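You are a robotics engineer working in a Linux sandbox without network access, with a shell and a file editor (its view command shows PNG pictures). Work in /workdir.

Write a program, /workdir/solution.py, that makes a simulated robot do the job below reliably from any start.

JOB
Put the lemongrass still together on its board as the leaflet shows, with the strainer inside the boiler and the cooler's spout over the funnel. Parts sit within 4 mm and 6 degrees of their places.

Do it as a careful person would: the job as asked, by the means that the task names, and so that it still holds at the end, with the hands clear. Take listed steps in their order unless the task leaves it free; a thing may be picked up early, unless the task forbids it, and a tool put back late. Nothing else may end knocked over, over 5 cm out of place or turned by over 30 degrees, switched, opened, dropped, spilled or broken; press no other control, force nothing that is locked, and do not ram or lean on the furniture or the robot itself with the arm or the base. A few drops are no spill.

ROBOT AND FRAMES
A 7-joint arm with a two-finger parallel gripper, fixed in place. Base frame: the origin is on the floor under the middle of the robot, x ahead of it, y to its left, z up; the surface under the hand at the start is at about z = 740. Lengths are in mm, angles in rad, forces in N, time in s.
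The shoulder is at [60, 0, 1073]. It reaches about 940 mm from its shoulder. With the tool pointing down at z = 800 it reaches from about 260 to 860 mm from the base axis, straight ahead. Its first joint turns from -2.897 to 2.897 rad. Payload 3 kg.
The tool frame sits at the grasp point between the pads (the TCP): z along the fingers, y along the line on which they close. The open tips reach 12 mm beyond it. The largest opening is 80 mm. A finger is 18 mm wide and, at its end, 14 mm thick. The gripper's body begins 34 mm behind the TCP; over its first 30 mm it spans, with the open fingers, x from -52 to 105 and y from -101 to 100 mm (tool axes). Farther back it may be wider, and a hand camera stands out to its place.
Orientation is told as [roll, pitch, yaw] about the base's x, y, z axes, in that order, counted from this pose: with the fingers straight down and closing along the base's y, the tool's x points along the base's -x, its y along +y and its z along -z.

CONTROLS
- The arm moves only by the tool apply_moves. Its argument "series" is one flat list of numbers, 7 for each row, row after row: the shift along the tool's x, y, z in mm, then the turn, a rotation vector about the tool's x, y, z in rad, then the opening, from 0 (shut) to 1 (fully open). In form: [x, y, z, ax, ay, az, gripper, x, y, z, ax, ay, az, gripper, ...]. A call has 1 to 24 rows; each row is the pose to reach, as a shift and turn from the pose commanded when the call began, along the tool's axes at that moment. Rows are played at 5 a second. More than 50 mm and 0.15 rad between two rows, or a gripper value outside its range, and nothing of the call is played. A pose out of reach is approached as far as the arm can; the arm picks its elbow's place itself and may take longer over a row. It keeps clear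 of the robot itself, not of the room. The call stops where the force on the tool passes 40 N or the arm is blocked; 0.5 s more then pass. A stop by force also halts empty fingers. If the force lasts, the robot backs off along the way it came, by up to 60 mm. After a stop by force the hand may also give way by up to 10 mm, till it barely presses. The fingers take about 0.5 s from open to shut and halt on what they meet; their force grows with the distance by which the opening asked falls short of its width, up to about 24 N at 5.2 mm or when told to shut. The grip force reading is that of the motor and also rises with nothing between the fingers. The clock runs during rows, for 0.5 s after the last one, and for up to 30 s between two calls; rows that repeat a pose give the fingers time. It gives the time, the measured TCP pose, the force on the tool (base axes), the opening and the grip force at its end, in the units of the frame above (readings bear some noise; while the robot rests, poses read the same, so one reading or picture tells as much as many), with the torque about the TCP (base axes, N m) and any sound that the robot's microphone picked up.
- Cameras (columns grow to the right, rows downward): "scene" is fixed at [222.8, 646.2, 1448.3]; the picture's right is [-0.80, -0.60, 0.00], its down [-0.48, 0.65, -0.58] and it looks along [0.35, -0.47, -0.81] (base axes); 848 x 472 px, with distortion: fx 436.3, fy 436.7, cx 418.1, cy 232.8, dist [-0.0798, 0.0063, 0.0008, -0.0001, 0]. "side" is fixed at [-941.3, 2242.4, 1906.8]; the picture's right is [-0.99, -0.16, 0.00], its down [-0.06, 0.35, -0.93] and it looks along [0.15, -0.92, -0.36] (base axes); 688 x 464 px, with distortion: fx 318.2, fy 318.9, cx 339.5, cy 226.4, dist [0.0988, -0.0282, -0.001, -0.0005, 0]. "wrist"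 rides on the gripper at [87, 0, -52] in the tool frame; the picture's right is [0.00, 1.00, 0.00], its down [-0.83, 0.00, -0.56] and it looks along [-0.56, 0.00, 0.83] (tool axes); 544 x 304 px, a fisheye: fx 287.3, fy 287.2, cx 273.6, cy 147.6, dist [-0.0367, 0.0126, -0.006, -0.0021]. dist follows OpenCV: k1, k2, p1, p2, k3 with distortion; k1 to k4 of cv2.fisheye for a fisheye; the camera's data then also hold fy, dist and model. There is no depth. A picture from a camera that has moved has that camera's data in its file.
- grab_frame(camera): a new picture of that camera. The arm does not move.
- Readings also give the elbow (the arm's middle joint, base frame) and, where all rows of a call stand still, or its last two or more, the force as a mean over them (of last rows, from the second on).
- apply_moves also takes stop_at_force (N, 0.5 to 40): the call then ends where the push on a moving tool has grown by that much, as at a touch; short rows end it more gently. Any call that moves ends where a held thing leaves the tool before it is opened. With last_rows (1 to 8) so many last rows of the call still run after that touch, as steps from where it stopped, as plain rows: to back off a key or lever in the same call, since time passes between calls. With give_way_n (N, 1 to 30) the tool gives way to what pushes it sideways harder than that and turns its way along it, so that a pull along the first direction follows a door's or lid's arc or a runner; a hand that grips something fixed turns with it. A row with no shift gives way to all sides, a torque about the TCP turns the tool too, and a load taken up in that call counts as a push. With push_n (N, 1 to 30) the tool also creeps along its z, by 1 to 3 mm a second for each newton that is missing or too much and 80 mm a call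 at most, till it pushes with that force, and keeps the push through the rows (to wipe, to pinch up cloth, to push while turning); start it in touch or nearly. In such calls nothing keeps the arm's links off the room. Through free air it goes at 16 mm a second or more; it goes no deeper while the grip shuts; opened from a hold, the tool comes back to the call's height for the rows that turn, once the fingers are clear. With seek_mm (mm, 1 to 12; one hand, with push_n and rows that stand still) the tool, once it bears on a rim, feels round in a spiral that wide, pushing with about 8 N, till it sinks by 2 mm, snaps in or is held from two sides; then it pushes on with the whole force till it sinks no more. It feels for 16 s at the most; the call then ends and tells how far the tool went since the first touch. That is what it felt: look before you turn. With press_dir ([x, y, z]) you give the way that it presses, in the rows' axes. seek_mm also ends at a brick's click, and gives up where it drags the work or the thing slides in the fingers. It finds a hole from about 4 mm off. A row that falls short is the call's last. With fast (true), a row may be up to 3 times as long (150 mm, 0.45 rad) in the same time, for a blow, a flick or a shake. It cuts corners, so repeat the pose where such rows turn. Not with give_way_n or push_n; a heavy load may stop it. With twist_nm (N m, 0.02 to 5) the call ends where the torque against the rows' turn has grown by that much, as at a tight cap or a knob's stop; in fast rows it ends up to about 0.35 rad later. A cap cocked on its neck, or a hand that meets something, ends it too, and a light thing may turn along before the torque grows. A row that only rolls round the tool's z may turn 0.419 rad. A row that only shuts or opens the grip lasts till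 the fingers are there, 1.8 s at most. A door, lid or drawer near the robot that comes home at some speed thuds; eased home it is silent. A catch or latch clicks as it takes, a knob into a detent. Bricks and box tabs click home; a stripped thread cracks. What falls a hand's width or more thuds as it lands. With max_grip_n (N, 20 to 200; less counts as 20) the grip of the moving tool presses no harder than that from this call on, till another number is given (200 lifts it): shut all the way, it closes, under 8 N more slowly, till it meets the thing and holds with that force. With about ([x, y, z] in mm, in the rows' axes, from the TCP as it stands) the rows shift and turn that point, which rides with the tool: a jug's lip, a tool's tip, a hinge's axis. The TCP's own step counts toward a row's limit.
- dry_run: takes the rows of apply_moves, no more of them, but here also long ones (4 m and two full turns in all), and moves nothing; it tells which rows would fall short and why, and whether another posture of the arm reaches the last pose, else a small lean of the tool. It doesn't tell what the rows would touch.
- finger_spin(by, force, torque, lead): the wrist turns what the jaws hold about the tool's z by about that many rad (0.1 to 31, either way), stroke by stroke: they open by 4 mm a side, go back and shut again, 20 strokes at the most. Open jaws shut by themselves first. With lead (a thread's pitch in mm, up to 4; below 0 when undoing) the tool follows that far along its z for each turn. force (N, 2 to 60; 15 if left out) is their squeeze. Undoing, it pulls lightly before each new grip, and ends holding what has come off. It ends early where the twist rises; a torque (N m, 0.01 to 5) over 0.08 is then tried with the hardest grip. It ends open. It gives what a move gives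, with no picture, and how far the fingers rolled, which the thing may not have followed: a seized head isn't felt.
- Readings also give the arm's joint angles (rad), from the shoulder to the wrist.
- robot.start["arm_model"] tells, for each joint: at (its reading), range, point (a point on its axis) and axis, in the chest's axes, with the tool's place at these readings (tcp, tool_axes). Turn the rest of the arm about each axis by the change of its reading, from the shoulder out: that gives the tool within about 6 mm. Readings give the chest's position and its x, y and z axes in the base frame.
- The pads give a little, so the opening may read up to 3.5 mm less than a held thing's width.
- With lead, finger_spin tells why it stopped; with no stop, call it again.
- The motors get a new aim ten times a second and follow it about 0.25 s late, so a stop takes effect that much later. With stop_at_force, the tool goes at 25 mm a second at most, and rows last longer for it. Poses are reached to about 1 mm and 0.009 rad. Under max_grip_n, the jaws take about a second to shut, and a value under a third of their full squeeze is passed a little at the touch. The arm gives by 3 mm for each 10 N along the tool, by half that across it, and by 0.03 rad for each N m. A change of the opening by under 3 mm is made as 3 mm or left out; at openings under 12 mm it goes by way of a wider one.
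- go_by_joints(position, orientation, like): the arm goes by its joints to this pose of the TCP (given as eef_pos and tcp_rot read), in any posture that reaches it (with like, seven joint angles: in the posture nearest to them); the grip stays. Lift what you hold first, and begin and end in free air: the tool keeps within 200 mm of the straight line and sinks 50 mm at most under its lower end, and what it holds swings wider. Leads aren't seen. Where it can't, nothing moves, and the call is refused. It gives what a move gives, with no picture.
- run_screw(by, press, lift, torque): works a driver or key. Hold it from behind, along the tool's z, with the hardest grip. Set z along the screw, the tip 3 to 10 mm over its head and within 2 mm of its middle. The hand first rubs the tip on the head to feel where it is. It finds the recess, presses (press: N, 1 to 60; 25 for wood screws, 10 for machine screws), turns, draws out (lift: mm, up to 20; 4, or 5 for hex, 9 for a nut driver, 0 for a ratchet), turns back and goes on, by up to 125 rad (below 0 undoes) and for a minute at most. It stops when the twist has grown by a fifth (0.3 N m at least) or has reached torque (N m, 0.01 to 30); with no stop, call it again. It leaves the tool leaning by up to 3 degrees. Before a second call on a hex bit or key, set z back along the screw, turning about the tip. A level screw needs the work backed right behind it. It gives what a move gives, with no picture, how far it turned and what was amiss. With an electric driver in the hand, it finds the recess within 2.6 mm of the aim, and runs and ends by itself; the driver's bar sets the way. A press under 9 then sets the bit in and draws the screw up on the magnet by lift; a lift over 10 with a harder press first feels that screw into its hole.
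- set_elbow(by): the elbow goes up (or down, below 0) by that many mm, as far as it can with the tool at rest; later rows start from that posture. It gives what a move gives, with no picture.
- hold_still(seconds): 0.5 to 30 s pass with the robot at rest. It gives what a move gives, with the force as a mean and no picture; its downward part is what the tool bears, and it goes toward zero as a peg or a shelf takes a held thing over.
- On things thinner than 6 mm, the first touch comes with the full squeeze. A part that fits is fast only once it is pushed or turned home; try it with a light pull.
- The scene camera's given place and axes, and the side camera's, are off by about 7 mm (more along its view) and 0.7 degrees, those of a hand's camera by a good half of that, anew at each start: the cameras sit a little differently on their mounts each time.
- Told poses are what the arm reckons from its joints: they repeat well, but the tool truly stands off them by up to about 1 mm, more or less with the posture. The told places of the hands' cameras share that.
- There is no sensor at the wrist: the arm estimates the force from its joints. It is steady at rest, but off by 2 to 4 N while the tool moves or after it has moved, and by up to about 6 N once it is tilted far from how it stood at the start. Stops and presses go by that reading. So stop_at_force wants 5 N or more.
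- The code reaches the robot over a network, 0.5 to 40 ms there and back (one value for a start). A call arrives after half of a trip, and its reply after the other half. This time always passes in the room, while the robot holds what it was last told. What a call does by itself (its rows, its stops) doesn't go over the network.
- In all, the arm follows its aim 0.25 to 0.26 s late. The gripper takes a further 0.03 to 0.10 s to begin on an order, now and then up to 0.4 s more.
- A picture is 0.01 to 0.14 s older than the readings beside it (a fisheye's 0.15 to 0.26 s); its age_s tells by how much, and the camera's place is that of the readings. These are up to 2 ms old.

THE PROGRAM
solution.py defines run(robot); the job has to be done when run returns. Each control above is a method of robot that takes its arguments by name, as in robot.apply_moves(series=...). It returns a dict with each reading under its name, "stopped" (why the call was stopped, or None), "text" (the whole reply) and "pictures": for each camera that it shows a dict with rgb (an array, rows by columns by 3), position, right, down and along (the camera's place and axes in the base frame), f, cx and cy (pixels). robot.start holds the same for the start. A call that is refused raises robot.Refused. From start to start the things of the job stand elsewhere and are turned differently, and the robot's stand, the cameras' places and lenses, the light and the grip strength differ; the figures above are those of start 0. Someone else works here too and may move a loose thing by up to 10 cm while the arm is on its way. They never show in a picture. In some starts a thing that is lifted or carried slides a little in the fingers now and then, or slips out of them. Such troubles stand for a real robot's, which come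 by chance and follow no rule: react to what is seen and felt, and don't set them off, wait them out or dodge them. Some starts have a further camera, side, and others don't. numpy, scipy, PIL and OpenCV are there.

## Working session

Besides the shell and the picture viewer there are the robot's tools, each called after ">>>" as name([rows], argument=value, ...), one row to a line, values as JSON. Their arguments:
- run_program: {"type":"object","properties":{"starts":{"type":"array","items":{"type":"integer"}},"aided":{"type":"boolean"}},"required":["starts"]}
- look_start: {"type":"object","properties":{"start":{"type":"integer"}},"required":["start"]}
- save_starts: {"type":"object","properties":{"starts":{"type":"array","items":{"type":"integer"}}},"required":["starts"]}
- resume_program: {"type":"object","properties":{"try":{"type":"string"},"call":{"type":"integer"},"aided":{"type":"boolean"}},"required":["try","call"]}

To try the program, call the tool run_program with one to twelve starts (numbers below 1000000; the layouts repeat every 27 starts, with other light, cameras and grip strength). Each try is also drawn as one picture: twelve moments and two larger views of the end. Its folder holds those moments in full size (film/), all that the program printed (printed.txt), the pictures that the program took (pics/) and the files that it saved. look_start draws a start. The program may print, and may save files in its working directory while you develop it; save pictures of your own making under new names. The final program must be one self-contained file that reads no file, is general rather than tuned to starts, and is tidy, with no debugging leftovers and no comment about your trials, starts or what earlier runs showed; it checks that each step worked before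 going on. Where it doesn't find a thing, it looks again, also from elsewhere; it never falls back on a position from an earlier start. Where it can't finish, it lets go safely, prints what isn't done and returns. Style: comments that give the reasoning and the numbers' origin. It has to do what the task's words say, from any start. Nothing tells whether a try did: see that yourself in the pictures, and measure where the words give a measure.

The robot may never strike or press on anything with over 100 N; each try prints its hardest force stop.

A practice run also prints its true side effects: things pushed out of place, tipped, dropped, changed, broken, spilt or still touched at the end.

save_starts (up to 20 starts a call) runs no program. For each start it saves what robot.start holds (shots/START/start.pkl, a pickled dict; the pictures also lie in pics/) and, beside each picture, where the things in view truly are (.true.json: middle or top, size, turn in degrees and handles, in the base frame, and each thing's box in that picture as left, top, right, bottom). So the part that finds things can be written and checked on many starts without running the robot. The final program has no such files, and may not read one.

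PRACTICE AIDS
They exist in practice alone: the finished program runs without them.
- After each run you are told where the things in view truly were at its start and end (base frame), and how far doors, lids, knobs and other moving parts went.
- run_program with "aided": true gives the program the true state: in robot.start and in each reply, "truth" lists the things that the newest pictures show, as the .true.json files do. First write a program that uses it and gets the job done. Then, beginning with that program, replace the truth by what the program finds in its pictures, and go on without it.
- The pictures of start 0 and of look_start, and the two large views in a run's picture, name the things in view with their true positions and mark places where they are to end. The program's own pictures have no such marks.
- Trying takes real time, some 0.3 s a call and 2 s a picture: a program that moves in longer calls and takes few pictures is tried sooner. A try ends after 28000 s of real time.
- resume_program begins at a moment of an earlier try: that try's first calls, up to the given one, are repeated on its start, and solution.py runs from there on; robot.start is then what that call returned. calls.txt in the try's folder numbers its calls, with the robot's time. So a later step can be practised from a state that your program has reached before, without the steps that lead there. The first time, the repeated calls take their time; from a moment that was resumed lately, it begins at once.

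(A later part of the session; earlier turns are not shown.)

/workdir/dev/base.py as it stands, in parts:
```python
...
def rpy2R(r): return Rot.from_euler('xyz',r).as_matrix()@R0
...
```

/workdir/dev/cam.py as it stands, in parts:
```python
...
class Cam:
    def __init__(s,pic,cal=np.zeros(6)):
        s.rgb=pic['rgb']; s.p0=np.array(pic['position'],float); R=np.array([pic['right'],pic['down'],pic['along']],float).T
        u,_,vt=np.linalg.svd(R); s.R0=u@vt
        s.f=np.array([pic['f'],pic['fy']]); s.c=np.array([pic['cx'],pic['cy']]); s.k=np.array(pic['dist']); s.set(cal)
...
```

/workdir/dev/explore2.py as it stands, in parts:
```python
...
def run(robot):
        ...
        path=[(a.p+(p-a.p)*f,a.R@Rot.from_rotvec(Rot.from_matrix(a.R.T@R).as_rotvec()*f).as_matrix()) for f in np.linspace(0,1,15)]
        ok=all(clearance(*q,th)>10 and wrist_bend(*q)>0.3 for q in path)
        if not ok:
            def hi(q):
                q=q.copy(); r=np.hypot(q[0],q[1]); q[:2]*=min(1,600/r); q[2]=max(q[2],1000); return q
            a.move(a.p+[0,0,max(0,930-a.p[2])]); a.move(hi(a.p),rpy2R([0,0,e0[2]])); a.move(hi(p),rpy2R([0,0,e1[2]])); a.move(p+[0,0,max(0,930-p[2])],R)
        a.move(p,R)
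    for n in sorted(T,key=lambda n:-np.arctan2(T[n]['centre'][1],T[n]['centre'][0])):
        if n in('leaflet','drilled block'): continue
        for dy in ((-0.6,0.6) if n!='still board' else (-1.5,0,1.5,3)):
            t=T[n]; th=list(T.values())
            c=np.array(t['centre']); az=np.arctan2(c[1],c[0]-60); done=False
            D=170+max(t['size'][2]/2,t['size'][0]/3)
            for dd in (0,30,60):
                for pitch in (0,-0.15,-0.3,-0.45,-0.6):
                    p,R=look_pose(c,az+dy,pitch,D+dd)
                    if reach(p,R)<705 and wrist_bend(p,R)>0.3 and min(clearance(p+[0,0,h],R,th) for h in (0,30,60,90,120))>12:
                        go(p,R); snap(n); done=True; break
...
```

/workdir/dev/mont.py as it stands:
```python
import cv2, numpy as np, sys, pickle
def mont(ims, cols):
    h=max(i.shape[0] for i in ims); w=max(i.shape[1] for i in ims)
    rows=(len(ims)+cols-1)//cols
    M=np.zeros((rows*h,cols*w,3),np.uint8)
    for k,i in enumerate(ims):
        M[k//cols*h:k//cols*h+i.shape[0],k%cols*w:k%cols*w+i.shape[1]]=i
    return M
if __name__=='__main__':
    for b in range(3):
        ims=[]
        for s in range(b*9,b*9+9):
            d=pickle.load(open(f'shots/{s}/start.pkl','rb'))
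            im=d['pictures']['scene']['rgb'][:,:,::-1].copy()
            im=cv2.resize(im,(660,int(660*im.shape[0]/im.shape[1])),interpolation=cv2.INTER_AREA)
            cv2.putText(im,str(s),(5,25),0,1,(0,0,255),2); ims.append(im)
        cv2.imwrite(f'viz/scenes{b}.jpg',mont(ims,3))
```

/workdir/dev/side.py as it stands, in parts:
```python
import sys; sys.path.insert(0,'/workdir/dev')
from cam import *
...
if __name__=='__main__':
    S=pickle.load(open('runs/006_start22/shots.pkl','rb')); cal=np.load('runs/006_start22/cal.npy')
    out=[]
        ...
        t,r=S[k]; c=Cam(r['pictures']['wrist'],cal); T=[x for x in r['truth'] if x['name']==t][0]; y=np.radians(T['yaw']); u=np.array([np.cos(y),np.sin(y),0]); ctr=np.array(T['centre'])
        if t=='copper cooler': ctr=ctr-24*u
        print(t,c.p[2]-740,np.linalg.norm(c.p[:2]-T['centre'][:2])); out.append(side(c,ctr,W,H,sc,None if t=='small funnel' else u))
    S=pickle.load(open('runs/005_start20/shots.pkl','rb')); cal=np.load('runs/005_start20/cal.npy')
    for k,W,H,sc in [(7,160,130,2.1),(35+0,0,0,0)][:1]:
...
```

```bash
cd /workdir; mkdir -p src
cat > src/20_shapes.py <<'E'

# ----------------------------------------------------------------------------
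# Geometry.  A pose is a 4 x 4 matrix; lengths are in mm.
# ----------------------------------------------------------------------------

UP = np.array([0.0, 0.0, 1.0])


def unit(v):
    return v / (np.linalg.norm(v, axis=-1, keepdims=True) + 1e-12)


def turn(vector):
    return Rotation.from_rotvec(vector).as_matrix()


def pose(position=(0, 0, 0), axes=np.eye(3)):
    matrix = np.eye(4)
    matrix[:3, :3], matrix[:3, 3] = axes, position
    return matrix


def upright(x, y, z, yaw=0.0):
    return pose((x, y, z), turn(UP * yaw))


def inverse(matrix):
    return pose(-matrix[:3, :3].T @ matrix[:3, 3], matrix[:3, :3].T)


def carry(matrix, points):
    return np.asarray(points, float) @ matrix[:3, :3].T + matrix[:3, 3]


def shifted(matrix, shift):
    return pose(matrix[:3, 3] + shift, matrix[:3, :3])


def heading(matrix):
    return np.arctan2(matrix[1, 0], matrix[0, 0])


def lean(matrix):
    return np.arccos(np.clip(matrix[2, 2], -1, 1))


def wrap(angle):
    return (angle + np.pi) % (2 * np.pi) - np.pi


def to_segments(points, starts, ends):
    """Distance from each point to the nearest of some line segments."""
    along = ends - starts
    offset = points[..., None, :] - starts
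    share = np.clip((offset * along).sum(-1) / (along * along).sum(-1), 0, 1)
    return np.linalg.norm(offset - share[..., None] * along, axis=-1).min(-1)


# Each solid tells how far points are from it (negative inside) and which
# edges, as points with their directions, an eye at some place could see.

class Turned:
    """A solid of revolution; its outline (radius, height) runs up the outside."""

    CELL, BORDER = 0.5, 12.0
    CREASE = np.radians(42)  # gentler bends are shaded smoothly and show no line

    def __init__(self, outline, at=0.0):
        self.outline = np.array(outline, float)
        self.at = np.array([at, 0.0, 0.0])
        self.step = np.roll(self.outline, -1, 0) - self.outline
        self.normal = unit(self.step[:, ::-1] * [1, -1])
        before = np.roll(self.step, 1, 0)
        self.bend = wrap(np.arctan2(*self.step.T[::-1]) - np.arctan2(*before.T[::-1]))
        self.low = np.array([0.0, self.outline[:, 1].min() - self.BORDER])
        self.high = self.outline.max(0) + self.BORDER
        grid = np.stack(np.meshgrid(*(np.arange(a, b + 1, self.CELL) for a, b in zip(self.low, self.high)),
                                    indexing="ij"), -1)
        walls = (self.outline[:, 0] > 0) | (self.step[:, 0] != 0)
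        starts, ends = self.outline[walls], (self.outline + self.step)[walls]
        r, z = grid[..., :1], grid[..., 1:] + 1e-6
        crossing = starts[:, 0] + (z - starts[:, 1]) * (ends - starts)[:, 0] / ((ends - starts)[:, 1] + 1e-9)
        inside = (((starts[:, 1] > z) != (ends[:, 1] > z)) & (r < crossing)).sum(-1) % 2
        self.table = to_segments(grid, starts, ends) * (1 - 2 * inside)

    def distance(self, points):
        local = points - self.at
        flat = np.stack([np.hypot(local[..., 0], local[..., 1]), local[..., 2]], -1)
        near = np.clip(flat, self.low, self.high)
        cell = np.rint((near - self.low) / self.CELL).astype(int)
        return np.hypot(*np.moveaxis(flat - near, -1, 0)) + self.table[cell[..., 0], cell[..., 1]]

    def edges(self, eye, spacing):
        x, y, height = eye - self.at
        away, bearing = np.hypot(x, y) + 1e-6, np.arctan2(y, x)
        points, directions = [], []
        for k, (r, z) in enumerate(self.outline):
            if r > 0:  # the circle through this corner: a crease, or part of the silhouette
                angle = bearing + np.linspace(0, 2 * np.pi, max(10, int(2 * np.pi * r / spacing)), endpoint=False)
                sight = np.stack([away * np.cos(angle - bearing) - r, np.full(len(angle), height - z)], -1)
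                faces = sight @ self.normal[[k - 1, k]].T > 0
                shown = faces.any(1) if abs(self.bend[k]) > self.CREASE else faces[:, 0] != faces[:, 1]
                angle = angle[shown if self.bend[k] > 0 else shown & faces.all(1)]
                points.append(np.stack([r * np.cos(angle), r * np.sin(angle), np.full(len(angle), z)], -1))
                directions.append(np.stack([-np.sin(angle), np.cos(angle), 0 * angle], -1))
            out, up = self.normal[k]
            grazing = (out * r + up * (z - height)) / (out * away) if out > 0.05 else 2
            if abs(grazing) < 1:  # the two lines along which the eye grazes this wall
                count = max(1, int(np.linalg.norm(self.step[k]) / spacing))
                line = self.outline[k] + (np.arange(count)[:, None] + 0.5) / count * self.step[k]
                for angle in bearing + np.arccos(grazing) * np.array([-1, 1]):
                    axes = np.array([[np.cos(angle), np.sin(angle), 0], UP])
                    points.append(line @ axes)
                    directions.append(np.tile(unit(self.step[k]) @ axes, (count, 1)))
        return np.vstack(points) + self.at, np.vstack(directions)


class Tube:
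    """A round bar along a line of points (x, z) in the part's middle plane."""

    def __init__(self, line, radius):
        self.line, self.radius = np.insert(np.array(line, float), 1, 0.0, axis=1), radius

    def distance(self, points):
        return to_segments(points, self.line[:-1], self.line[1:]) - self.radius

    def edges(self, eye, spacing):
        middles, directions = along_lines(self.line[:-1], self.line[1:], spacing)
        side = self.radius * unit(np.cross(directions, middles - eye))
        return np.vstack([middles + side, middles - side]), np.vstack([directions, directions])


class Slab:
    """A box of the given size about a pose."""

    def __init__(self, size, place):
        self.half, self.place = np.array(size) / 2, place

    def distance(self, points):
        beyond = np.abs(carry(inverse(self.place), points)) - self.half
        return np.linalg.norm(np.maximum(beyond, 0), axis=-1) + np.minimum(beyond.max(-1), 0)

    def edges(self, eye, spacing):
        top = self.half * [[-1, -1, 1], [1, -1, 1], [1, 1, 1], [-1, 1, 1]]
        corners = carry(self.place, np.vstack([top, top * [1, 1, -1]]))
        return along_lines(corners, corners[[1, 2, 3, 0, 5, 6, 7, 4]], 2 * spacing)


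def along_lines(starts, ends, spacing):
    points, directions = [], []
    for start, end in zip(starts, ends):
        count = max(1, int(np.linalg.norm(end - start) / spacing))
        points.append(start + (np.arange(count)[:, None] + 0.5) / count * (end - start))
        directions.append(np.tile(unit(end - start), (count, 1)))
    return np.vstack(points), np.vstack(directions)


class Shape:
    """Solids in a thing's own frame, whose origin is at its foot."""

    def __init__(self, *solids):
        self.solids = solids
        eyes = 500 * np.array([[1, 0, 0], [-1, 0, 0], [0, 1, 0], [0, -1, 0], [0.1, 0, 1], [0.1, 0, -1]])
        self.skin = np.vstack([solid.edges(eye, 8.0)[0] for solid in solids for eye in eyes])
        self.middle = (self.skin.min(0) + self.skin.max(0)) / 2
        self.radius = np.linalg.norm(self.skin - self.middle, axis=1).max()
        self.top = self.skin[:, 2].max()

    def distance(self, points):
        return np.min([solid.distance(points) for solid in self.solids], axis=0)

    def hides(self, points, eye, slack=0.5):
        """Which of the points this shape hides from the eye (all in its own frame)."""
        way = unit(eye - points)
        nearest = ((self.middle - points) * way).sum(1)
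        passes = np.linalg.norm(points + nearest[:, None] * way - self.middle, axis=1) < self.radius
        gone = np.maximum(1.5, nearest - self.radius)
        end = np.minimum(nearest + self.radius, np.linalg.norm(eye - points, axis=1))
        hidden = np.zeros(len(points), bool)
        active = np.flatnonzero(passes & (gone < end))
        while len(active):  # each ray strides on by the room that it has
            room = self.distance(points[active] + gone[active, None] * way[active])
            hidden[active] = room < -slack
            gone[active] += np.maximum(room, 1.5)
            active = active[~hidden[active] & (gone[active] < end[active])]
        return hidden

    def edges(self, eye, spacing):
        points, directions = (np.vstack(part) for part in zip(*(s.edges(eye, spacing) for s in self.solids)))
        shown = ~self.hides(points, eye)
        return points[shown], directions[shown]
E
cat > src/30_parts.py <<'E'

BOARD_TOP, HEARTH, PILLAR, COASTER = 16.0, -85.0, 40.0, 112.0
SHAPES = {
 "board": Shape(Slab((300,130,16), pose((0,0,8))),
    Turned([(27,16),(43,16),(43,20),(41,22),(27,22)], HEARTH),
    Turned([(0,16),(22,16),(14,28),(14,96),(33,96),(33,118),(30,118),(28,116),(28,100),(0,100)], PILLAR),
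    Turned([(21.5,16),(25,16),(25,22),(21.5,22)], COASTER)),
 "lamp": Shape(Turned([(0,0),(25,0),(25,18),(19,21.5),(9,24),(9,29),(3,29),(3,35),(0,35)])),
 "stand": Shape(Turned([(45,0),(48,0),(48,48),(45,48)])),
 "boiler": Shape(Turned([(0,0),(40,0),(51,12),(55,27),(51,42),(43,51),(30,57),(34,57),(34,60),(27.5,60),(27.5,80),(24.5,80),(24.5,50),(0,50)])),
 "strainer": Shape(Turned([(0,0),(20,0),(22.5,3),(22.5,40),(27,40),(27,42),(6,42),(6,62),(0,62)])),
 "dome": Shape(Turned([(0,0),(33,0),(33,18),(39,26),(41.5,34),(37,46),(26,56),(12,62),(12,82),(9,82),(7,80),(7,66),(0,66)])),
 "bottle": Shape(Turned([(0,0),(20,0),(20,32),(18,37),(14,40),(9,41),(9,58),(6.5,58),(5,56.5),(5,40),(0,40)])),
 "funnel": Shape(Turned([(0,0),(4,0),(4,13),(20,27),(20,37),(17,37),(17,28),(4,16),(0,16)])),
 "cooler": Shape(Turned([(0,0),(26,0),(26,84),(23,88),(12,88),(12,103),(9,103),(7,101),(7,88),(0,88)]), Tube([(26,13),(68,11),(72,5)],2.5)),
 "pipe": Shape(Tube([(-62.5,3),(-62.5,31),(-60,36.5),(-54,39),(54,33),(60,30.5),(62.5,25),(62.5,3)],6), Turned([(0,34),(8,34),(8,58),(5.5,58),(4,56.5),(4,44),(0,44)],-41)),
 "thermometer": Shape(Turned([(0,0),(3,0),(3,20),(18,20),(18,32),(0,32)])),
 "block": Shape(Slab((190,130,17), pose((0,0,8.5)))),
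 "leaflet": Shape(Slab((420,297,2), pose((0,-29,133), turn([np.radians(63),0,0])))),
}
E
cat > src/40_vision.py <<'E'

# ----------------------------------------------------------------------------
# Pictures of the wrist camera, and fitting shapes to their edges.
# ----------------------------------------------------------------------------

def sample(image, pixels):
    """The image's values at any array of (column, row) places."""
    flat = pixels.reshape(-1, 2).astype(np.float32)
    padded = np.resize(flat, (-(-len(flat) // 512) or 1, 512, 2)) if len(flat) else np.zeros((1, 1, 2), np.float32)
    values = cv2.remap(image, padded, None, cv2.INTER_LINEAR)
    return values.reshape(-1, *image.shape[2:])[:len(flat)].reshape(*pixels.shape[:-1], *image.shape[2:])


class View:
    """One picture.  `mount` is shared by all views: how the camera truly sits."""

    def __init__(self, picture, tool, opening, mount):
        self.rgb = picture["rgb"].astype(np.float32)
        left, _, right = np.linalg.svd(np.array([picture[k] for k in ("right", "down", "along")]).T)
        self.told = pose(picture["position"], left @ right)
        self.focal = np.array([picture["f"], picture["fy"]])
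        self.centre = np.array([picture["cx"], picture["cy"]])
        self.bend = np.append(np.array(picture["dist"])[::-1], 1.0)
        self.tool, self.mount = tool, mount
        self.free = self.unobstructed(opening)

    @property
    def camera(self):
        return self.told @ self.mount

    def lens(self, local):
        """Pixels of points in the camera's frame (OpenCV's fisheye model)."""
        across = np.hypot(local[..., 0], local[..., 1]) + 1e-9
        angle = np.arctan2(across, local[..., 2])
        reach = angle * np.polyval(self.bend, np.minimum(angle, 1.2) ** 2)
        return local[..., :2] * (reach / across)[..., None] * self.focal + self.centre

    def project(self, points):
        return self.lens(carry(inverse(self.camera), points))

    def unobstructed(self, opening):
        """1 where the picture shows the room, 0 on the fingers and the dark corners."""
        rows, columns = self.rgb.shape[:2]
        free = np.zeros((rows, columns), np.uint8)
        cv2.circle(free, tuple(int(c) for c in self.centre), int(self.focal[0] * 1.0), 1, -1)
        for side in (-1, 1):
            for near, far in zip(FINGER, FINGER[1:]):
                corners = [(x * half, side * (opening / 2 + y), z)
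                           for z, half, *ys in (near, far) for x in (-1, 1) for y in ys]
                hull = cv2.convexHull(self.project(carry(self.tool, corners)).astype(np.int32))
                cv2.fillConvexPoly(free, hull, 0)
        return cv2.erode(free, np.ones((7, 7), np.uint8), borderValue=0).astype(np.float32)

    @functools.cached_property
    def grain(self):
        """Per pixel, the doubled direction of the edge there, of length up to 1."""
        smooth = cv2.GaussianBlur(self.rgb, (0, 0), 0.7)
        dx, dy = (cv2.Sobel(smooth, cv2.CV_32F, k, 1 - k) / 8 for k in (1, 0))
        xx, yy, xy = (dx * dx).sum(-1), (dy * dy).sum(-1), (dx * dy).sum(-1)
        return np.dstack([xx - yy, 2 * xy]) * (self.free / (xx + yy + 8.0 ** 2))[..., None]

    def outline(self, shape, place, others=(), pitch=3.0):
        """The shape's visible edge points (own frame), their pixels and normals."""
        eye = carry(inverse(place), self.camera[:3, 3])
        spacing = pitch * np.linalg.norm(eye - shape.middle) / self.focal[0]
        points, directions = shape.edges(eye, spacing)
        world = carry(place, points)
        pixels = self.project(world)
        tangent = self.project(carry(place, points + directions)) - pixels
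        keep = (sample(self.free, pixels) > 0.99) & (np.linalg.norm(tangent, axis=1) > 0.3 * pitch / spacing)
        for other, where in others:
            back = inverse(where)
            keep[keep] = ~other.hides(carry(back, world[keep]), carry(back, self.camera[:3, 3]), slack=-0.7)
        return points[keep], pixels[keep], unit(tangent[keep][:, ::-1] * [1, -1])

    def agreement(self, pixels, normals):
        """Near 1 where the picture has an edge with that normal, 0 on average elsewhere."""
        doubled = np.stack([normals[..., 0] ** 2 - normals[..., 1] ** 2, 2 * normals[..., 0] * normals[..., 1]], -1)
        return (sample(self.grain, pixels) * doubled).sum(-1)

    def edge_near(self, pixels, normals, reach):
        """How far along each normal the likeliest edge lies, and how clear it is (0 to 1)."""
        steps = np.arange(-reach - 1.0, reach + 1.01, 0.25)
        across = pixels[:, None] + steps[:, None] * normals[:, None]
        along = normals[:, None, ::-1] * [1, -1]
        colours = sum(sample(self.rgb, across + k * along) for k in (-1, 0, 1)) / 3
        slope = np.linalg.norm(colours[:, 6:] - colours[:, :-6], axis=-1) / 1.5
        before, here, after, steps = slope[:, :-2], slope[:, 1:-1], slope[:, 2:], steps[4:-4]
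        merit = np.where((here >= before) & (here > after), np.sqrt(here), 0) * np.exp(-(steps / reach) ** 2)
        best = np.arange(len(pixels)), merit.argmax(1)
        before, here, after = before[best], here[best], after[best]
        fine = 0.125 * (after - before) / np.maximum(2 * here - before - after, 1e-6)
        return steps[best[1]] + np.clip(fine, -0.2, 0.2), np.clip((here - 5) / 15, 0, 1) * (merit[best] > 0)


def nudged(matrix, change, pivot):
    """A pose shifted by change[:3] and turned by change[3:] about a pivot, in the base frame."""
    spin = turn(change[3:])
    return pose(pivot + spin @ (matrix[:3, 3] - pivot) + change[:3], spin @ matrix[:3, :3])


def edge_equations(view, shape, place, others, reach, pivot, axes=np.eye(3)):
    """Weighted rows of a least-squares step: by the thing's pose, by the camera's mount, and the gaps."""
    points, pixels, normals = view.outline(shape, place, others)
    gap, clear = view.edge_near(pixels, normals, reach)
    world = carry(place, points)
    local = carry(inverse(view.camera), world)
    by_local = np.stack([((view.lens(local + 0.1 * axis) - pixels) * normals).sum(1) / 0.1 for axis in np.eye(3)], 1)
    by_world = by_local @ view.camera[:3, :3].T
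    by_pose = np.hstack([by_world @ axes, np.cross(world - pivot, by_world) @ axes])
    by_mount = -np.hstack([by_local, np.cross(local, by_local)])
    # Neighbouring points err alike, so a long outline counts for less than its points' number.
    weight = np.sqrt(clear / (1 + (gap / (0.3 * reach)) ** 2) / (0.4 ** 2 + 0.08 ** 2 * len(gap)))
    hits = clear * (np.abs(gap) < 0.8)
    return by_pose * weight[:, None], by_mount * weight[:, None], gap * weight, hits


def fit(shape, guess, views, freedom, others=(), axes=np.eye(3), reaches=(3, 2, 1.5, 1.5)):
    """Draw a pose to the edges in some views.

    freedom: how far the guess may be off, along and about the three axes.
    Returns the pose and the share of the outline that lies on edges.
    """
    place, total = guess, np.zeros(6)
    prior = np.diag(1 / np.maximum(freedom, 1e-6))
    for reach in reaches:
        pivot = carry(place, shape.middle)
        rows, _, gaps, hits = (np.concatenate(part) for part in zip(
            *(edge_equations(view, shape, place, others, reach, pivot, axes) for view in views)))
        change = np.linalg.lstsq(np.vstack([rows, prior]), np.append(gaps, -prior @ total), rcond=None)[0]
        total += change
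        place = nudged(place, np.append(axes @ change[:3], axes @ change[3:]), pivot)
    return place, hits.sum() / (len(hits) + 10)


def slide(shape, guess, views, span, step, others=(), axes=np.eye(3)[:2]):
    """The shift of a pose, within a span along two axes, that fits the edges best, and its score."""
    line = np.arange(-span, span + 0.01, step)
    shifts = np.stack(np.meshgrid(line, line), -1).reshape(-1, 2)
    score, count = np.zeros(len(shifts)), 0
    for view in views:
        points, pixels, normals = view.outline(shape, guess, others, pitch=4.0)
        world = carry(guess, points)
        slopes = np.stack([view.project(world + axis) - pixels for axis in axes])
        score += view.agreement(pixels + np.tensordot(shifts, slopes, 1), normals).sum(1)
        count += len(points)
    best = score.argmax()
    return shifted(guess, shifts[best] @ axes), score[best] / (count + 10)


def calibrate(sightings, mount):
    """Find the camera's true seat from things seen in several views; changes mount in place.

    sightings: lists [shape, pose, views, others, freedom]; the poses are improved too.
    """
    total = np.zeros((len(sightings) + 1, 6))
    freedom = np.array([s[4] for s in sightings] + [[4, 4, 4, 0.01, 0.01, 0.01]])  # the maker's tolerance
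    prior = np.diag(1 / np.maximum(freedom.ravel(), 1e-6))
    for reach in (5, 4, 3, 2, 1.5, 1.5):
        rows, gaps = [prior], [-prior @ total.ravel()]
        for k, (shape, place, views, others, _) in enumerate(sightings):
            for view in views:
                by_pose, by_mount, gap, _ = edge_equations(view, shape, place, others, reach, place[:3, 3])
                row = np.zeros((len(gap), total.size))
                row[:, 6 * k:6 * k + 6], row[:, -6:] = by_pose, by_mount
                rows.append(row)
                gaps.append(gap)
        change = np.linalg.lstsq(np.vstack(rows), np.concatenate(gaps), rcond=None)[0].reshape(-1, 6)
        total += change
        for sighting, step in zip(sightings, change):
            sighting[1] = nudged(sighting[1], step, sighting[1][:3, 3])
        mount[:] = mount @ pose(change[-1, :3], turn(change[-1, 3:]))
E
cat > src/10_head.py <<'E'
import functools

import cv2
import numpy as np
from scipy import ndimage
from scipy.spatial.transform import Rotation

TABLE = 740.0
# A finger's sections from tip to root: tool z, half width in x, inner and outer face beyond the opening.
FINGER = [(12, 9, 0, 14), (-9, 10, 0, 15), (-12, 10, 6, 18), (-34, 12, 10, 27)]
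E
cat > dev/lib.py <<'E'
import glob, pickle, sys, os
for f in sorted(glob.glob('/workdir/src/*.py')):
    exec(compile(open(f).read(),f,'exec'))
sys.path.insert(0,'/workdir/dev')
from mont import mont
from base import rpy2R
NAMES={'still board':'board','spirit lamp':'lamp','black pot stand':'stand','copper boiler':'boiler','lemongrass strainer':'strainer','copper dome':'dome','amber bottle':'bottle','small funnel':'funnel','copper cooler':'cooler','copper pipe':'pipe','thermometer':'thermometer','drilled block':'block','leaflet':'leaflet'}
def true_pose(t):
    n=NAMES[t['name']]; y=np.radians(t['yaw']); P=upright(*t['centre'][:2],t['foot_top_z'][0],y)
    if n=='cooler': P=P@pose((-24,0,0))
    return P
def load(run):
    S=pickle.load(open(f'/workdir/runs/{run}/shots.pkl','rb')); mount=np.eye(4); out=[]
    for tag,r in S:
        if 'arm' not in r: continue
        v=View(r['pictures']['wrist'],pose(r['arm']['eef_pos'],rpy2R(r['arm']['tcp_rot'])),r['arm'].get('width',80),mount)
        v.tag=NAMES.get(tag,tag); v.truth={NAMES[t['name']]:true_pose(t) for t in r['truth']}; out.append(v)
    return out,mount
def draw(v,items,sc=4,crop=None,pad=12,size=None):
    px=[v.outline(s,p,o,2.5)[1:] for s,p,o in items]
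    allp=np.vstack([p for p,n in px]+[np.zeros((0,2))])
    H,W=v.rgb.shape[:2]
    if crop is None and len(allp): crop=[max(0,int(allp[:,0].min()-pad)),max(0,int(allp[:,1].min()-pad)),min(W,int(allp[:,0].max()+pad)),min(H,int(allp[:,1].max()+pad))]
    if crop is None: crop=[0,0,W,H]
    if size: sc=size/max(crop[2]-crop[0],crop[3]-crop[1])
    im=(v.rgb*(0.6+0.4*v.free[...,None]))[crop[1]:crop[3],crop[0]:crop[2],::-1].astype(np.uint8)
    im=cv2.resize(im,None,fx=sc,fy=sc,interpolation=cv2.INTER_CUBIC)
    for p,n in px:
        if not len(p): continue
        gap,cl=v.edge_near(p,n,1.5)
        for q,g,c in zip(p,gap,cl):
            cv2.circle(im,tuple(np.rint(((q-crop[:2]+0.5)*sc-0.5)*8).astype(int)),8,(0,255,0) if c>0.3 and abs(g)<0.6 else (255,0,255),-1,cv2.LINE_AA,3)
    return np.ascontiguousarray(im[::-1,::-1])
E
cat > dev/measure.py <<'E'
from lib import *
import time
def solve(run):
    V,mount=load(run); sight=[]; names=[]
    for n in SHAPES:
        vs=[v for v in V if v.tag==n and n in v.truth and np.linalg.norm(v.project(carry(v.truth[n],SHAPES[n].middle))-v.centre)<90]
        if not vs: continue
        ref=vs[-1].truth[n]; vs=[v for v in vs if np.abs(v.truth[n]-ref).max()<0.1]
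        others=[(SHAPES[m],p) for m,p in vs[0].truth.items() if m!=n and m not in('leaflet','block')]
        sight.append([SHAPES[n],ref,vs,others,[1,1,0.5,0,0,0.02 if n in('board','pipe','cooler') else 0]]); names.append(n)
    ref=[s[1] for s in sight]
    for k in range(2): calibrate(sight,mount)
    return V,mount,dict(zip(names,sight)),dict(zip(names,ref))
def residuals(R,n):
    sh=SHAPES[n]; rows={}
    for V,mount,S,ref in R:
        if n not in S: continue
        _,P,vs,others,_=S[n]
        for v in vs:
            pts,px,nr=v.outline(sh,P,others,2); 
            if not len(pts): continue
            gap,cl=v.edge_near(px,nr,2.5)
            J=np.stack([((v.project(carry(P,pts+0.1*a))-px)*nr).sum(1)/0.1 for a in np.eye(3)],1)
            for si,s in enumerate(sh.solids):
                if not isinstance(s,Turned): continue
                l=pts-s.at; r=np.hypot(l[:,0],l[:,1])+1e-9; rz=np.stack([r,l[:,2]],1); Jr=(J[:,0]*l[:,0]+J[:,1]*l[:,1])/r
                used=np.zeros(len(r),bool)
                for k,o in enumerate(s.outline):
                    m=np.linalg.norm(rz-o,axis=1)<1e-4; used|=m
                    if m.any(): rows.setdefault((si,k,0),[]).append(np.stack([Jr[m],J[m,2],J[m,0],gap[m],cl[m]],1))
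                for k,o in enumerate(s.outline):
                    m=~used&(to_segments(rz,o[None],o[None]+s.step[k])<1e-4)
                    if m.any(): rows.setdefault((si,k,1),[]).append(np.stack([Jr[m]*s.normal[k,0]+J[m,2]*s.normal[k,1],0*Jr[m],J[m,0],gap[m],cl[m]],1))
    for (si,k,t),A in sorted(rows.items()):
        A=np.vstack(A); s=sh.solids[si]
        if A[:,4].sum()<12: continue
        x=np.zeros(3); use=np.array([1,1,n in('board','pipe')])
        for it in range(10):
            e=A[:,3]-(A[:,:3]*use)@x; w=A[:,4]/(1+(e/0.4)**2); B=A[:,:3]*use
            x=np.linalg.solve(B.T@(B*w[:,None])+np.eye(3)*0.5,B.T@(w*A[:,3]))
        o=s.outline[k]
        print(f'   {n} {si} '+(f'wall {o}->{o+s.step[k]} out {x[0]:+.2f}' if t else f'rim {o} -> {o[0]+x[0]:.2f} {o[1]+x[1]:.2f}')+(f' du {x[2]:+.2f}' if use[2] else '')+f'  n {len(A)} good {np.mean(A[:,4]*(np.abs(e)<0.5)):.2f}')
if __name__=='__main__':
    R=[]
    for run in ['006_start22','005_start20','009_start28','009_start32','009_start36']:
        t=time.time(); R.append(solve(run)); V,mount,S,ref=R[-1]
        print(run,np.round(mount[:3,3],2),np.round(np.degrees(Rotation.from_matrix(mount[:3,:3]).as_rotvec()),2),'%.0fs'%(time.time()-t))
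        if len(sys.argv)<2: print('   ',' '.join(f'{n[:4]}'+'(%.1f %.1f %.1f)'%tuple(S[n][1][:3,3]-ref[n][:3,3]) for n in S))
    for n in (sys.argv[1:] or SHAPES): residuals(R,n)
    V,mount,S,ref=R[0]; ims=[]
    for n,(sh,P,vs,o,_) in S.items():
        if len(sys.argv)>1 and n not in sys.argv: continue
        for v in ([vs[1],vs[-1]] if len(sys.argv)<2 else [vs[1],vs[len(vs)//2],vs[-2],vs[-1]]): ims.append(draw(v,[(sh,P,o)],size=380 if len(sys.argv)<2 else 480))
    cv2.imwrite('/workdir/viz/a.jpg',mont(ims,5 if len(sys.argv)<2 else 4))
E
cd dev; time python3 measure.py
```

```text
Traceback (most recent call last):
  File "/workdir/dev/measure.py", line 46, in <module>
    t=time.time(); R.append(solve(run)); V,mount,S,ref=R[-1]
                            ~~~~~^^^^^
  File "/workdir/dev/measure.py", line 4, in solve
    V,mount=load(run); sight=[]; names=[]
            ~~~~^^^^^
  File "/workdir/dev/lib.py", line 17, in load
    v.tag=NAMES.get(tag,tag); v.truth={NAMES[t['name']]:true_pose(t) for t in r['truth']}; out.append(v)
                                       ~~~~~^^^^^^^^^^^
KeyError: 'incense stick'

real	0m0.625s
user	0m0.668s
sys	0m0.102s
```

```bash
cd /workdir/dev; sed -i "s/true_pose(t) for t in r\['truth'\]}/true_pose(t) for t in r['truth'] if t['name'] in NAMES}/" lib.py; time python3 measure.py
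```

```text
006_start22 [-1.96  0.55  0.19] [-0.11  0.59  0.29] 4s
    boar(0.7 1.2 0.7) lamp(0.6 1.2 2.0) stan(-0.2 0.9 0.1) boil(-0.5 0.8 0.8) stra(1.3 0.6 0.2) dome(0.1 1.3 -0.1) bott(0.4 0.8 -0.3) funn(0.6 1.0 0.0) cool(0.3 1.0 0.6) pipe(0.3 1.0 0.6) ther(-0.1 1.1 1.3)
005_start20 [-2.42  0.3  -3.35] [ 0.22  0.08 -0.09] 2s
    boar(0.1 0.1 1.0) lamp(1.4 0.2 -0.3) stan(0.1 -0.8 0.6) stra(-0.4 0.4 -0.6) cool(-1.2 -1.5 1.2) pipe(-0.8 -0.2 0.3) ther(-0.5 -0.8 1.7)
009_start28 [ 0.33 -3.5  -0.02] [-1.37 -0.39 -0.61] 2s
    boar(1.0 0.5 0.9) lamp(1.3 -0.5 0.4) stan(-0.7 -0.7 -2.0) boil(0.1 -0.9 -1.2) stra(1.7 -0.3 0.2) dome(-2.0 0.7 1.2) bott(-1.5 0.4 -0.2) funn(-0.7 -1.3 -0.7) cool(-0.7 0.7 0.0) pipe(-0.3 0.1 0.4) ther(-0.0 0.6 0.9)
009_start32 [ 2.81 -0.17  2.97] [ 0.2  -0.02 -0.04] 1s
    boar(0.0 -0.5 -0.1) lamp(0.8 -0.2 1.2) stan(-0.4 -1.1 -0.0) boil(0.6 0.4 0.0) stra(-0.0 0.3 0.6) dome(0.2 -0.2 -0.2) funn(-0.6 1.5 -1.5)
009_start36 [-2.07  1.44  9.81] [0.   0.82 0.71] 1s
    boar(0.9 0.7 0.8) lamp(1.5 1.0 0.0) stan(-1.5 1.5 -0.7) boil(1.4 1.8 0.4) stra(0.4 1.2 0.2) dome(0.4 1.5 -0.1) funn(1.2 2.0 -0.6)
   board 1 rim [27. 16.] -> 27.38 15.34 du +0.18  n 1241 good 0.36
   board 1 rim [43. 16.] -> 42.83 16.04 du +0.10  n 1301 good 0.44
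   board 1 wall [43. 16.]->[43. 20.] out -0.56 du -0.21  n 81 good 0.42
   board 1 rim [43. 20.] -> 43.24 21.19 du -0.16  n 2886 good 0.47
   board 1 wall [43. 20.]->[41. 22.] out +1.51 du -0.25  n 16 good 0.62
   board 1 rim [41. 22.] -> 42.41 23.17 du -0.18  n 3292 good 0.46
   board 1 rim [27. 22.] -> 26.74 23.29 du -0.28  n 2228 good 0.57
   board 2 rim [22. 16.] -> 21.88 16.43 du +0.29  n 1242 good 0.51
   board 2 wall [22. 16.]->[14. 28.] out -0.16 du +0.17  n 130 good 0.77
   board 2 wall [14. 28.]->[14. 96.] out -0.13 du +0.19  n 1056 good 0.56
   board 2 rim [33. 96.] -> 32.37 94.88 du +0.07  n 1170 good 0.45
   board 2 wall [33. 96.]->[ 33. 118.] out -0.64 du +0.20  n 562 good 0.46
   board 2 rim [ 33. 118.] -> 32.72 117.24 du -0.16  n 2479 good 0.38
   board 2 rim [ 30. 118.] -> 29.42 117.49 du +0.00  n 2139 good 0.33
   board 2 rim [ 28. 116.] -> 28.95 116.80 du -0.15  n 1680 good 0.29
   board 2 rim [ 28. 100.] -> 28.18 99.00 du +0.04  n 751 good 0.39
   board 3 rim [21.5 16. ] -> 21.42 16.28 du +0.32  n 714 good 0.53
   board 3 rim [25. 16.] -> 25.03 16.42 du +0.34  n 782 good 0.58
   board 3 wall [25. 16.]->[25. 22.] out +0.17 du +0.22  n 97 good 0.41
   board 3 rim [25. 22.] -> 25.07 22.79 du +0.32  n 1627 good 0.34
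   board 3 rim [21.5 22. ] -> 21.52 21.50 du +0.38  n 1384 good 0.46
   lamp 0 rim [25.  0.] -> 24.72 -0.85  n 635 good 0.32
   lamp 0 wall [25.  0.]->[25. 18.] out -0.36  n 342 good 0.34
   lamp 0 rim [25. 18.] -> 24.79 18.75  n 1480 good 0.50
   lamp 0 wall [25. 18.]->[19.  21.5] out +0.79  n 36 good 0.61
   lamp 0 rim [19.  21.5] -> 19.39 22.14  n 24 good 0.67
   lamp 0 rim [ 9. 24.] -> 9.13 23.80  n 265 good 0.25
   lamp 0 wall [ 9. 24.]->[ 9. 29.] out -0.09  n 92 good 0.34
   lamp 0 rim [ 9. 29.] -> 9.04 28.24  n 566 good 0.19
   lamp 0 rim [ 3. 29.] -> 3.17 28.97  n 90 good 0.28
   lamp 0 wall [ 3. 29.]->[ 3. 35.] out -0.06  n 112 good 0.37
   lamp 0 rim [ 3. 35.] -> 2.92 35.02  n 190 good 0.23
   stand 0 rim [45.  0.] -> 45.01 0.71  n 2247 good 0.43
   stand 0 rim [48.  0.] -> 48.31 0.17  n 1856 good 0.58
   stand 0 wall [48.  0.]->[48. 48.] out +0.16  n 1680 good 0.43
   stand 0 rim [48. 48.] -> 48.21 48.19  n 5542 good 0.44
   stand 0 rim [45. 48.] -> 44.93 47.88  n 5194 good 0.30
   boiler 0 rim [40.  0.] -> 40.51 -0.10  n 108 good 0.32
   boiler 0 rim [51. 12.] -> 51.36 11.41  n 412 good 0.08
   boiler 0 wall [51. 12.]->[55. 27.] out +1.24  n 104 good 0.58
   boiler 0 rim [55. 27.] -> 56.11 27.38  n 999 good 0.51
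   boiler 0 wall [55. 27.]->[51. 42.] out +0.82  n 306 good 0.36
   boiler 0 rim [51. 42.] -> 51.20 42.88  n 997 good 0.71
   boiler 0 wall [51. 42.]->[43. 51.] out +0.95  n 74 good 0.55
   boiler 0 rim [43. 51.] -> 44.28 50.13  n 72 good 0.50
   boiler 0 wall [43. 51.]->[30. 57.] out -0.41  n 30 good 0.50
   boiler 0 rim [34. 57.] -> 33.89 57.30  n 853 good 0.50
   boiler 0 wall [34. 57.]->[34. 60.] out +0.02  n 52 good 0.47
   boiler 0 rim [34. 60.] -> 34.11 61.18  n 1529 good 0.50
   boiler 0 rim [27.5 60. ] -> 27.57 60.61  n 723 good 0.42
   boiler 0 wall [27.5 60. ]->[27.5 80. ] out +0.26  n 398 good 0.50
   boiler 0 rim [27.5 80. ] -> 27.33 79.56  n 1864 good 0.50
   boiler 0 rim [24.5 80. ] -> 24.50 79.56  n 1661 good 0.59
   boiler 0 rim [24.5 50. ] -> 25.02 50.12  n 592 good 0.06
   strainer 0 rim [20.  0.] -> 20.07 -0.14  n 64 good 0.27
   strainer 0 rim [22.5  3. ] -> 22.52 3.56  n 400 good 0.19
   strainer 0 wall [22.5  3. ]->[22.5 40. ] out +0.17  n 444 good 0.32
   strainer 0 rim [27. 40.] -> 26.46 39.36  n 534 good 0.35
   strainer 0 wall [27. 40.]->[27. 42.] out +0.05  n 24 good 0.43
   strainer 0 rim [27. 42.] -> 27.03 42.02  n 1219 good 0.59
   strainer 0 rim [ 6. 42.] -> 5.71 42.04  n 132 good 0.25
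   strainer 0 wall [ 6. 42.]->[ 6. 62.] out +0.12  n 294 good 0.39
   strainer 0 rim [ 6. 62.] -> 5.52 61.69  n 256 good 0.35
   dome 0 rim [33.  0.] -> 32.98 -0.02  n 545 good 0.51
   dome 0 wall [33.  0.]->[33. 18.] out -0.51  n 42 good 0.51
   dome 0 rim [39. 26.] -> 38.17 25.96  n 264 good 0.11
   dome 0 wall [39. 26.]->[41.5 34. ] out -0.67  n 72 good 0.12
   dome 0 rim [41.5 34. ] -> 41.06 37.11  n 766 good 0.46
   dome 0 wall [41.5 34. ]->[37. 46.] out +0.73  n 200 good 0.31
   dome 0 rim [37. 46.] -> 38.15 45.80  n 522 good 0.18
   dome 0 wall [37. 46.]->[26. 56.] out +0.28  n 60 good 0.22
   dome 0 rim [26. 56.] -> 26.27 56.41  n 74 good 0.32
   dome 0 rim [12. 62.] -> 12.95 62.61  n 289 good 0.58
   dome 0 wall [12. 62.]->[12. 82.] out -0.06  n 324 good 0.43
   dome 0 rim [12. 82.] -> 12.09 81.97  n 627 good 0.59
   dome 0 rim [ 9. 82.] -> 8.45 82.06  n 470 good 0.51
   dome 0 rim [ 7. 80.] -> 6.67 79.81  n 332 good 0.47
   dome 0 rim [ 7. 66.] -> 6.92 65.46  n 64 good 0.20
   bottle 0 rim [20.  0.] -> 19.45 0.60  n 441 good 0.42
   bottle 0 wall [20.  0.]->[20. 32.] out -0.31  n 504 good 0.53
   bottle 0 rim [20. 32.] -> 19.54 32.67  n 201 good 0.44
   bottle 0 wall [20. 32.]->[18. 37.] out -0.17  n 72 good 0.51
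   bottle 0 rim [18. 37.] -> 17.13 37.63  n 126 good 0.42
   bottle 0 wall [18. 37.]->[14. 40.] out +0.01  n 38 good 0.29
   bottle 0 rim [14. 40.] -> 13.99 39.87  n 52 good 0.50
   bottle 0 rim [ 9. 41.] -> 9.22 40.75  n 206 good 0.45
   bottle 0 wall [ 9. 41.]->[ 9. 58.] out +0.16  n 264 good 0.33
   bottle 0 rim [ 9. 58.] -> 9.56 58.04  n 464 good 0.48
   bottle 0 rim [ 6.5 58. ] -> 6.38 58.00  n 334 good 0.44
   bottle 0 rim [ 5.  56.5] -> 5.60 57.03  n 180 good 0.35
   bottle 0 rim [ 5. 40.] -> 6.05 40.14  n 14 good 0.50
   funnel 0 rim [4. 0.] -> 3.65 0.27  n 36 good 0.32
   funnel 0 wall [4. 0.]->[ 4. 13.] out -0.37  n 46 good 0.17
   funnel 0 wall [ 4. 13.]->[20. 27.] out +0.11  n 34 good 0.25
   funnel 0 rim [20. 27.] -> 19.99 27.89  n 367 good 0.34
   funnel 0 wall [20. 27.]->[20. 37.] out -0.17  n 126 good 0.33
   funnel 0 rim [20. 37.] -> 20.08 37.05  n 848 good 0.65
   funnel 0 rim [17. 37.] -> 16.75 36.91  n 718 good 0.60
   funnel 0 rim [17. 28.] -> 16.93 27.97  n 373 good 0.57
   funnel 0 rim [ 4. 16.] -> 4.43 16.09  n 111 good 0.06
   cooler 0 rim [26.  0.] -> 26.62 0.41  n 556 good 0.51
   cooler 0 wall [26.  0.]->[26. 84.] out +0.62  n 1318 good 0.42
   cooler 0 rim [26. 84.] -> 26.49 84.28  n 228 good 0.32
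   cooler 0 wall [26. 84.]->[23. 88.] out +0.81  n 76 good 0.33
   cooler 0 rim [23. 88.] -> 23.78 88.42  n 883 good 0.39
   cooler 0 rim [12. 88.] -> 11.65 88.29  n 243 good 0.57
   cooler 0 wall [12. 88.]->[ 12. 103.] out -0.24  n 236 good 0.43
   cooler 0 rim [ 12. 103.] -> 12.02 102.61  n 485 good 0.38
   cooler 0 rim [  9. 103.] -> 8.52 102.83  n 313 good 0.37
   cooler 0 rim [  7. 101.] -> 6.81 100.37  n 199 good 0.36
   cooler 0 rim [ 7. 88.] -> 6.96 88.44  n 35 good 0.11
   pipe 1 rim [ 8. 34.] -> 7.70 33.38 du +0.32  n 107 good 0.59
   pipe 1 wall [ 8. 34.]->[ 8. 58.] out -0.15 du +0.21  n 265 good 0.52
   pipe 1 rim [ 8. 58.] -> 8.02 57.65 du +0.21  n 343 good 0.72
   pipe 1 rim [ 5.5 58. ] -> 5.01 57.89 du +0.07  n 238 good 0.59
   pipe 1 rim [ 4.  56.5] -> 3.82 56.02 du -0.05  n 128 good 0.55
   thermometer 0 rim [3. 0.] -> 2.43 -0.53  n 55 good 0.31
   thermometer 0 wall [3. 0.]->[ 3. 20.] out -0.35  n 192 good 0.49
   thermometer 0 rim [18. 20.] -> 17.72 20.36  n 580 good 0.28
   thermometer 0 wall [18. 20.]->[18. 32.] out -0.10  n 270 good 0.53
   thermometer 0 rim [18. 32.] -> 18.06 31.97  n 1372 good 0.61
real	0m12.511s
user	0m18.443s
sys	0m0.599s
```

View /workdir/viz/a.jpg

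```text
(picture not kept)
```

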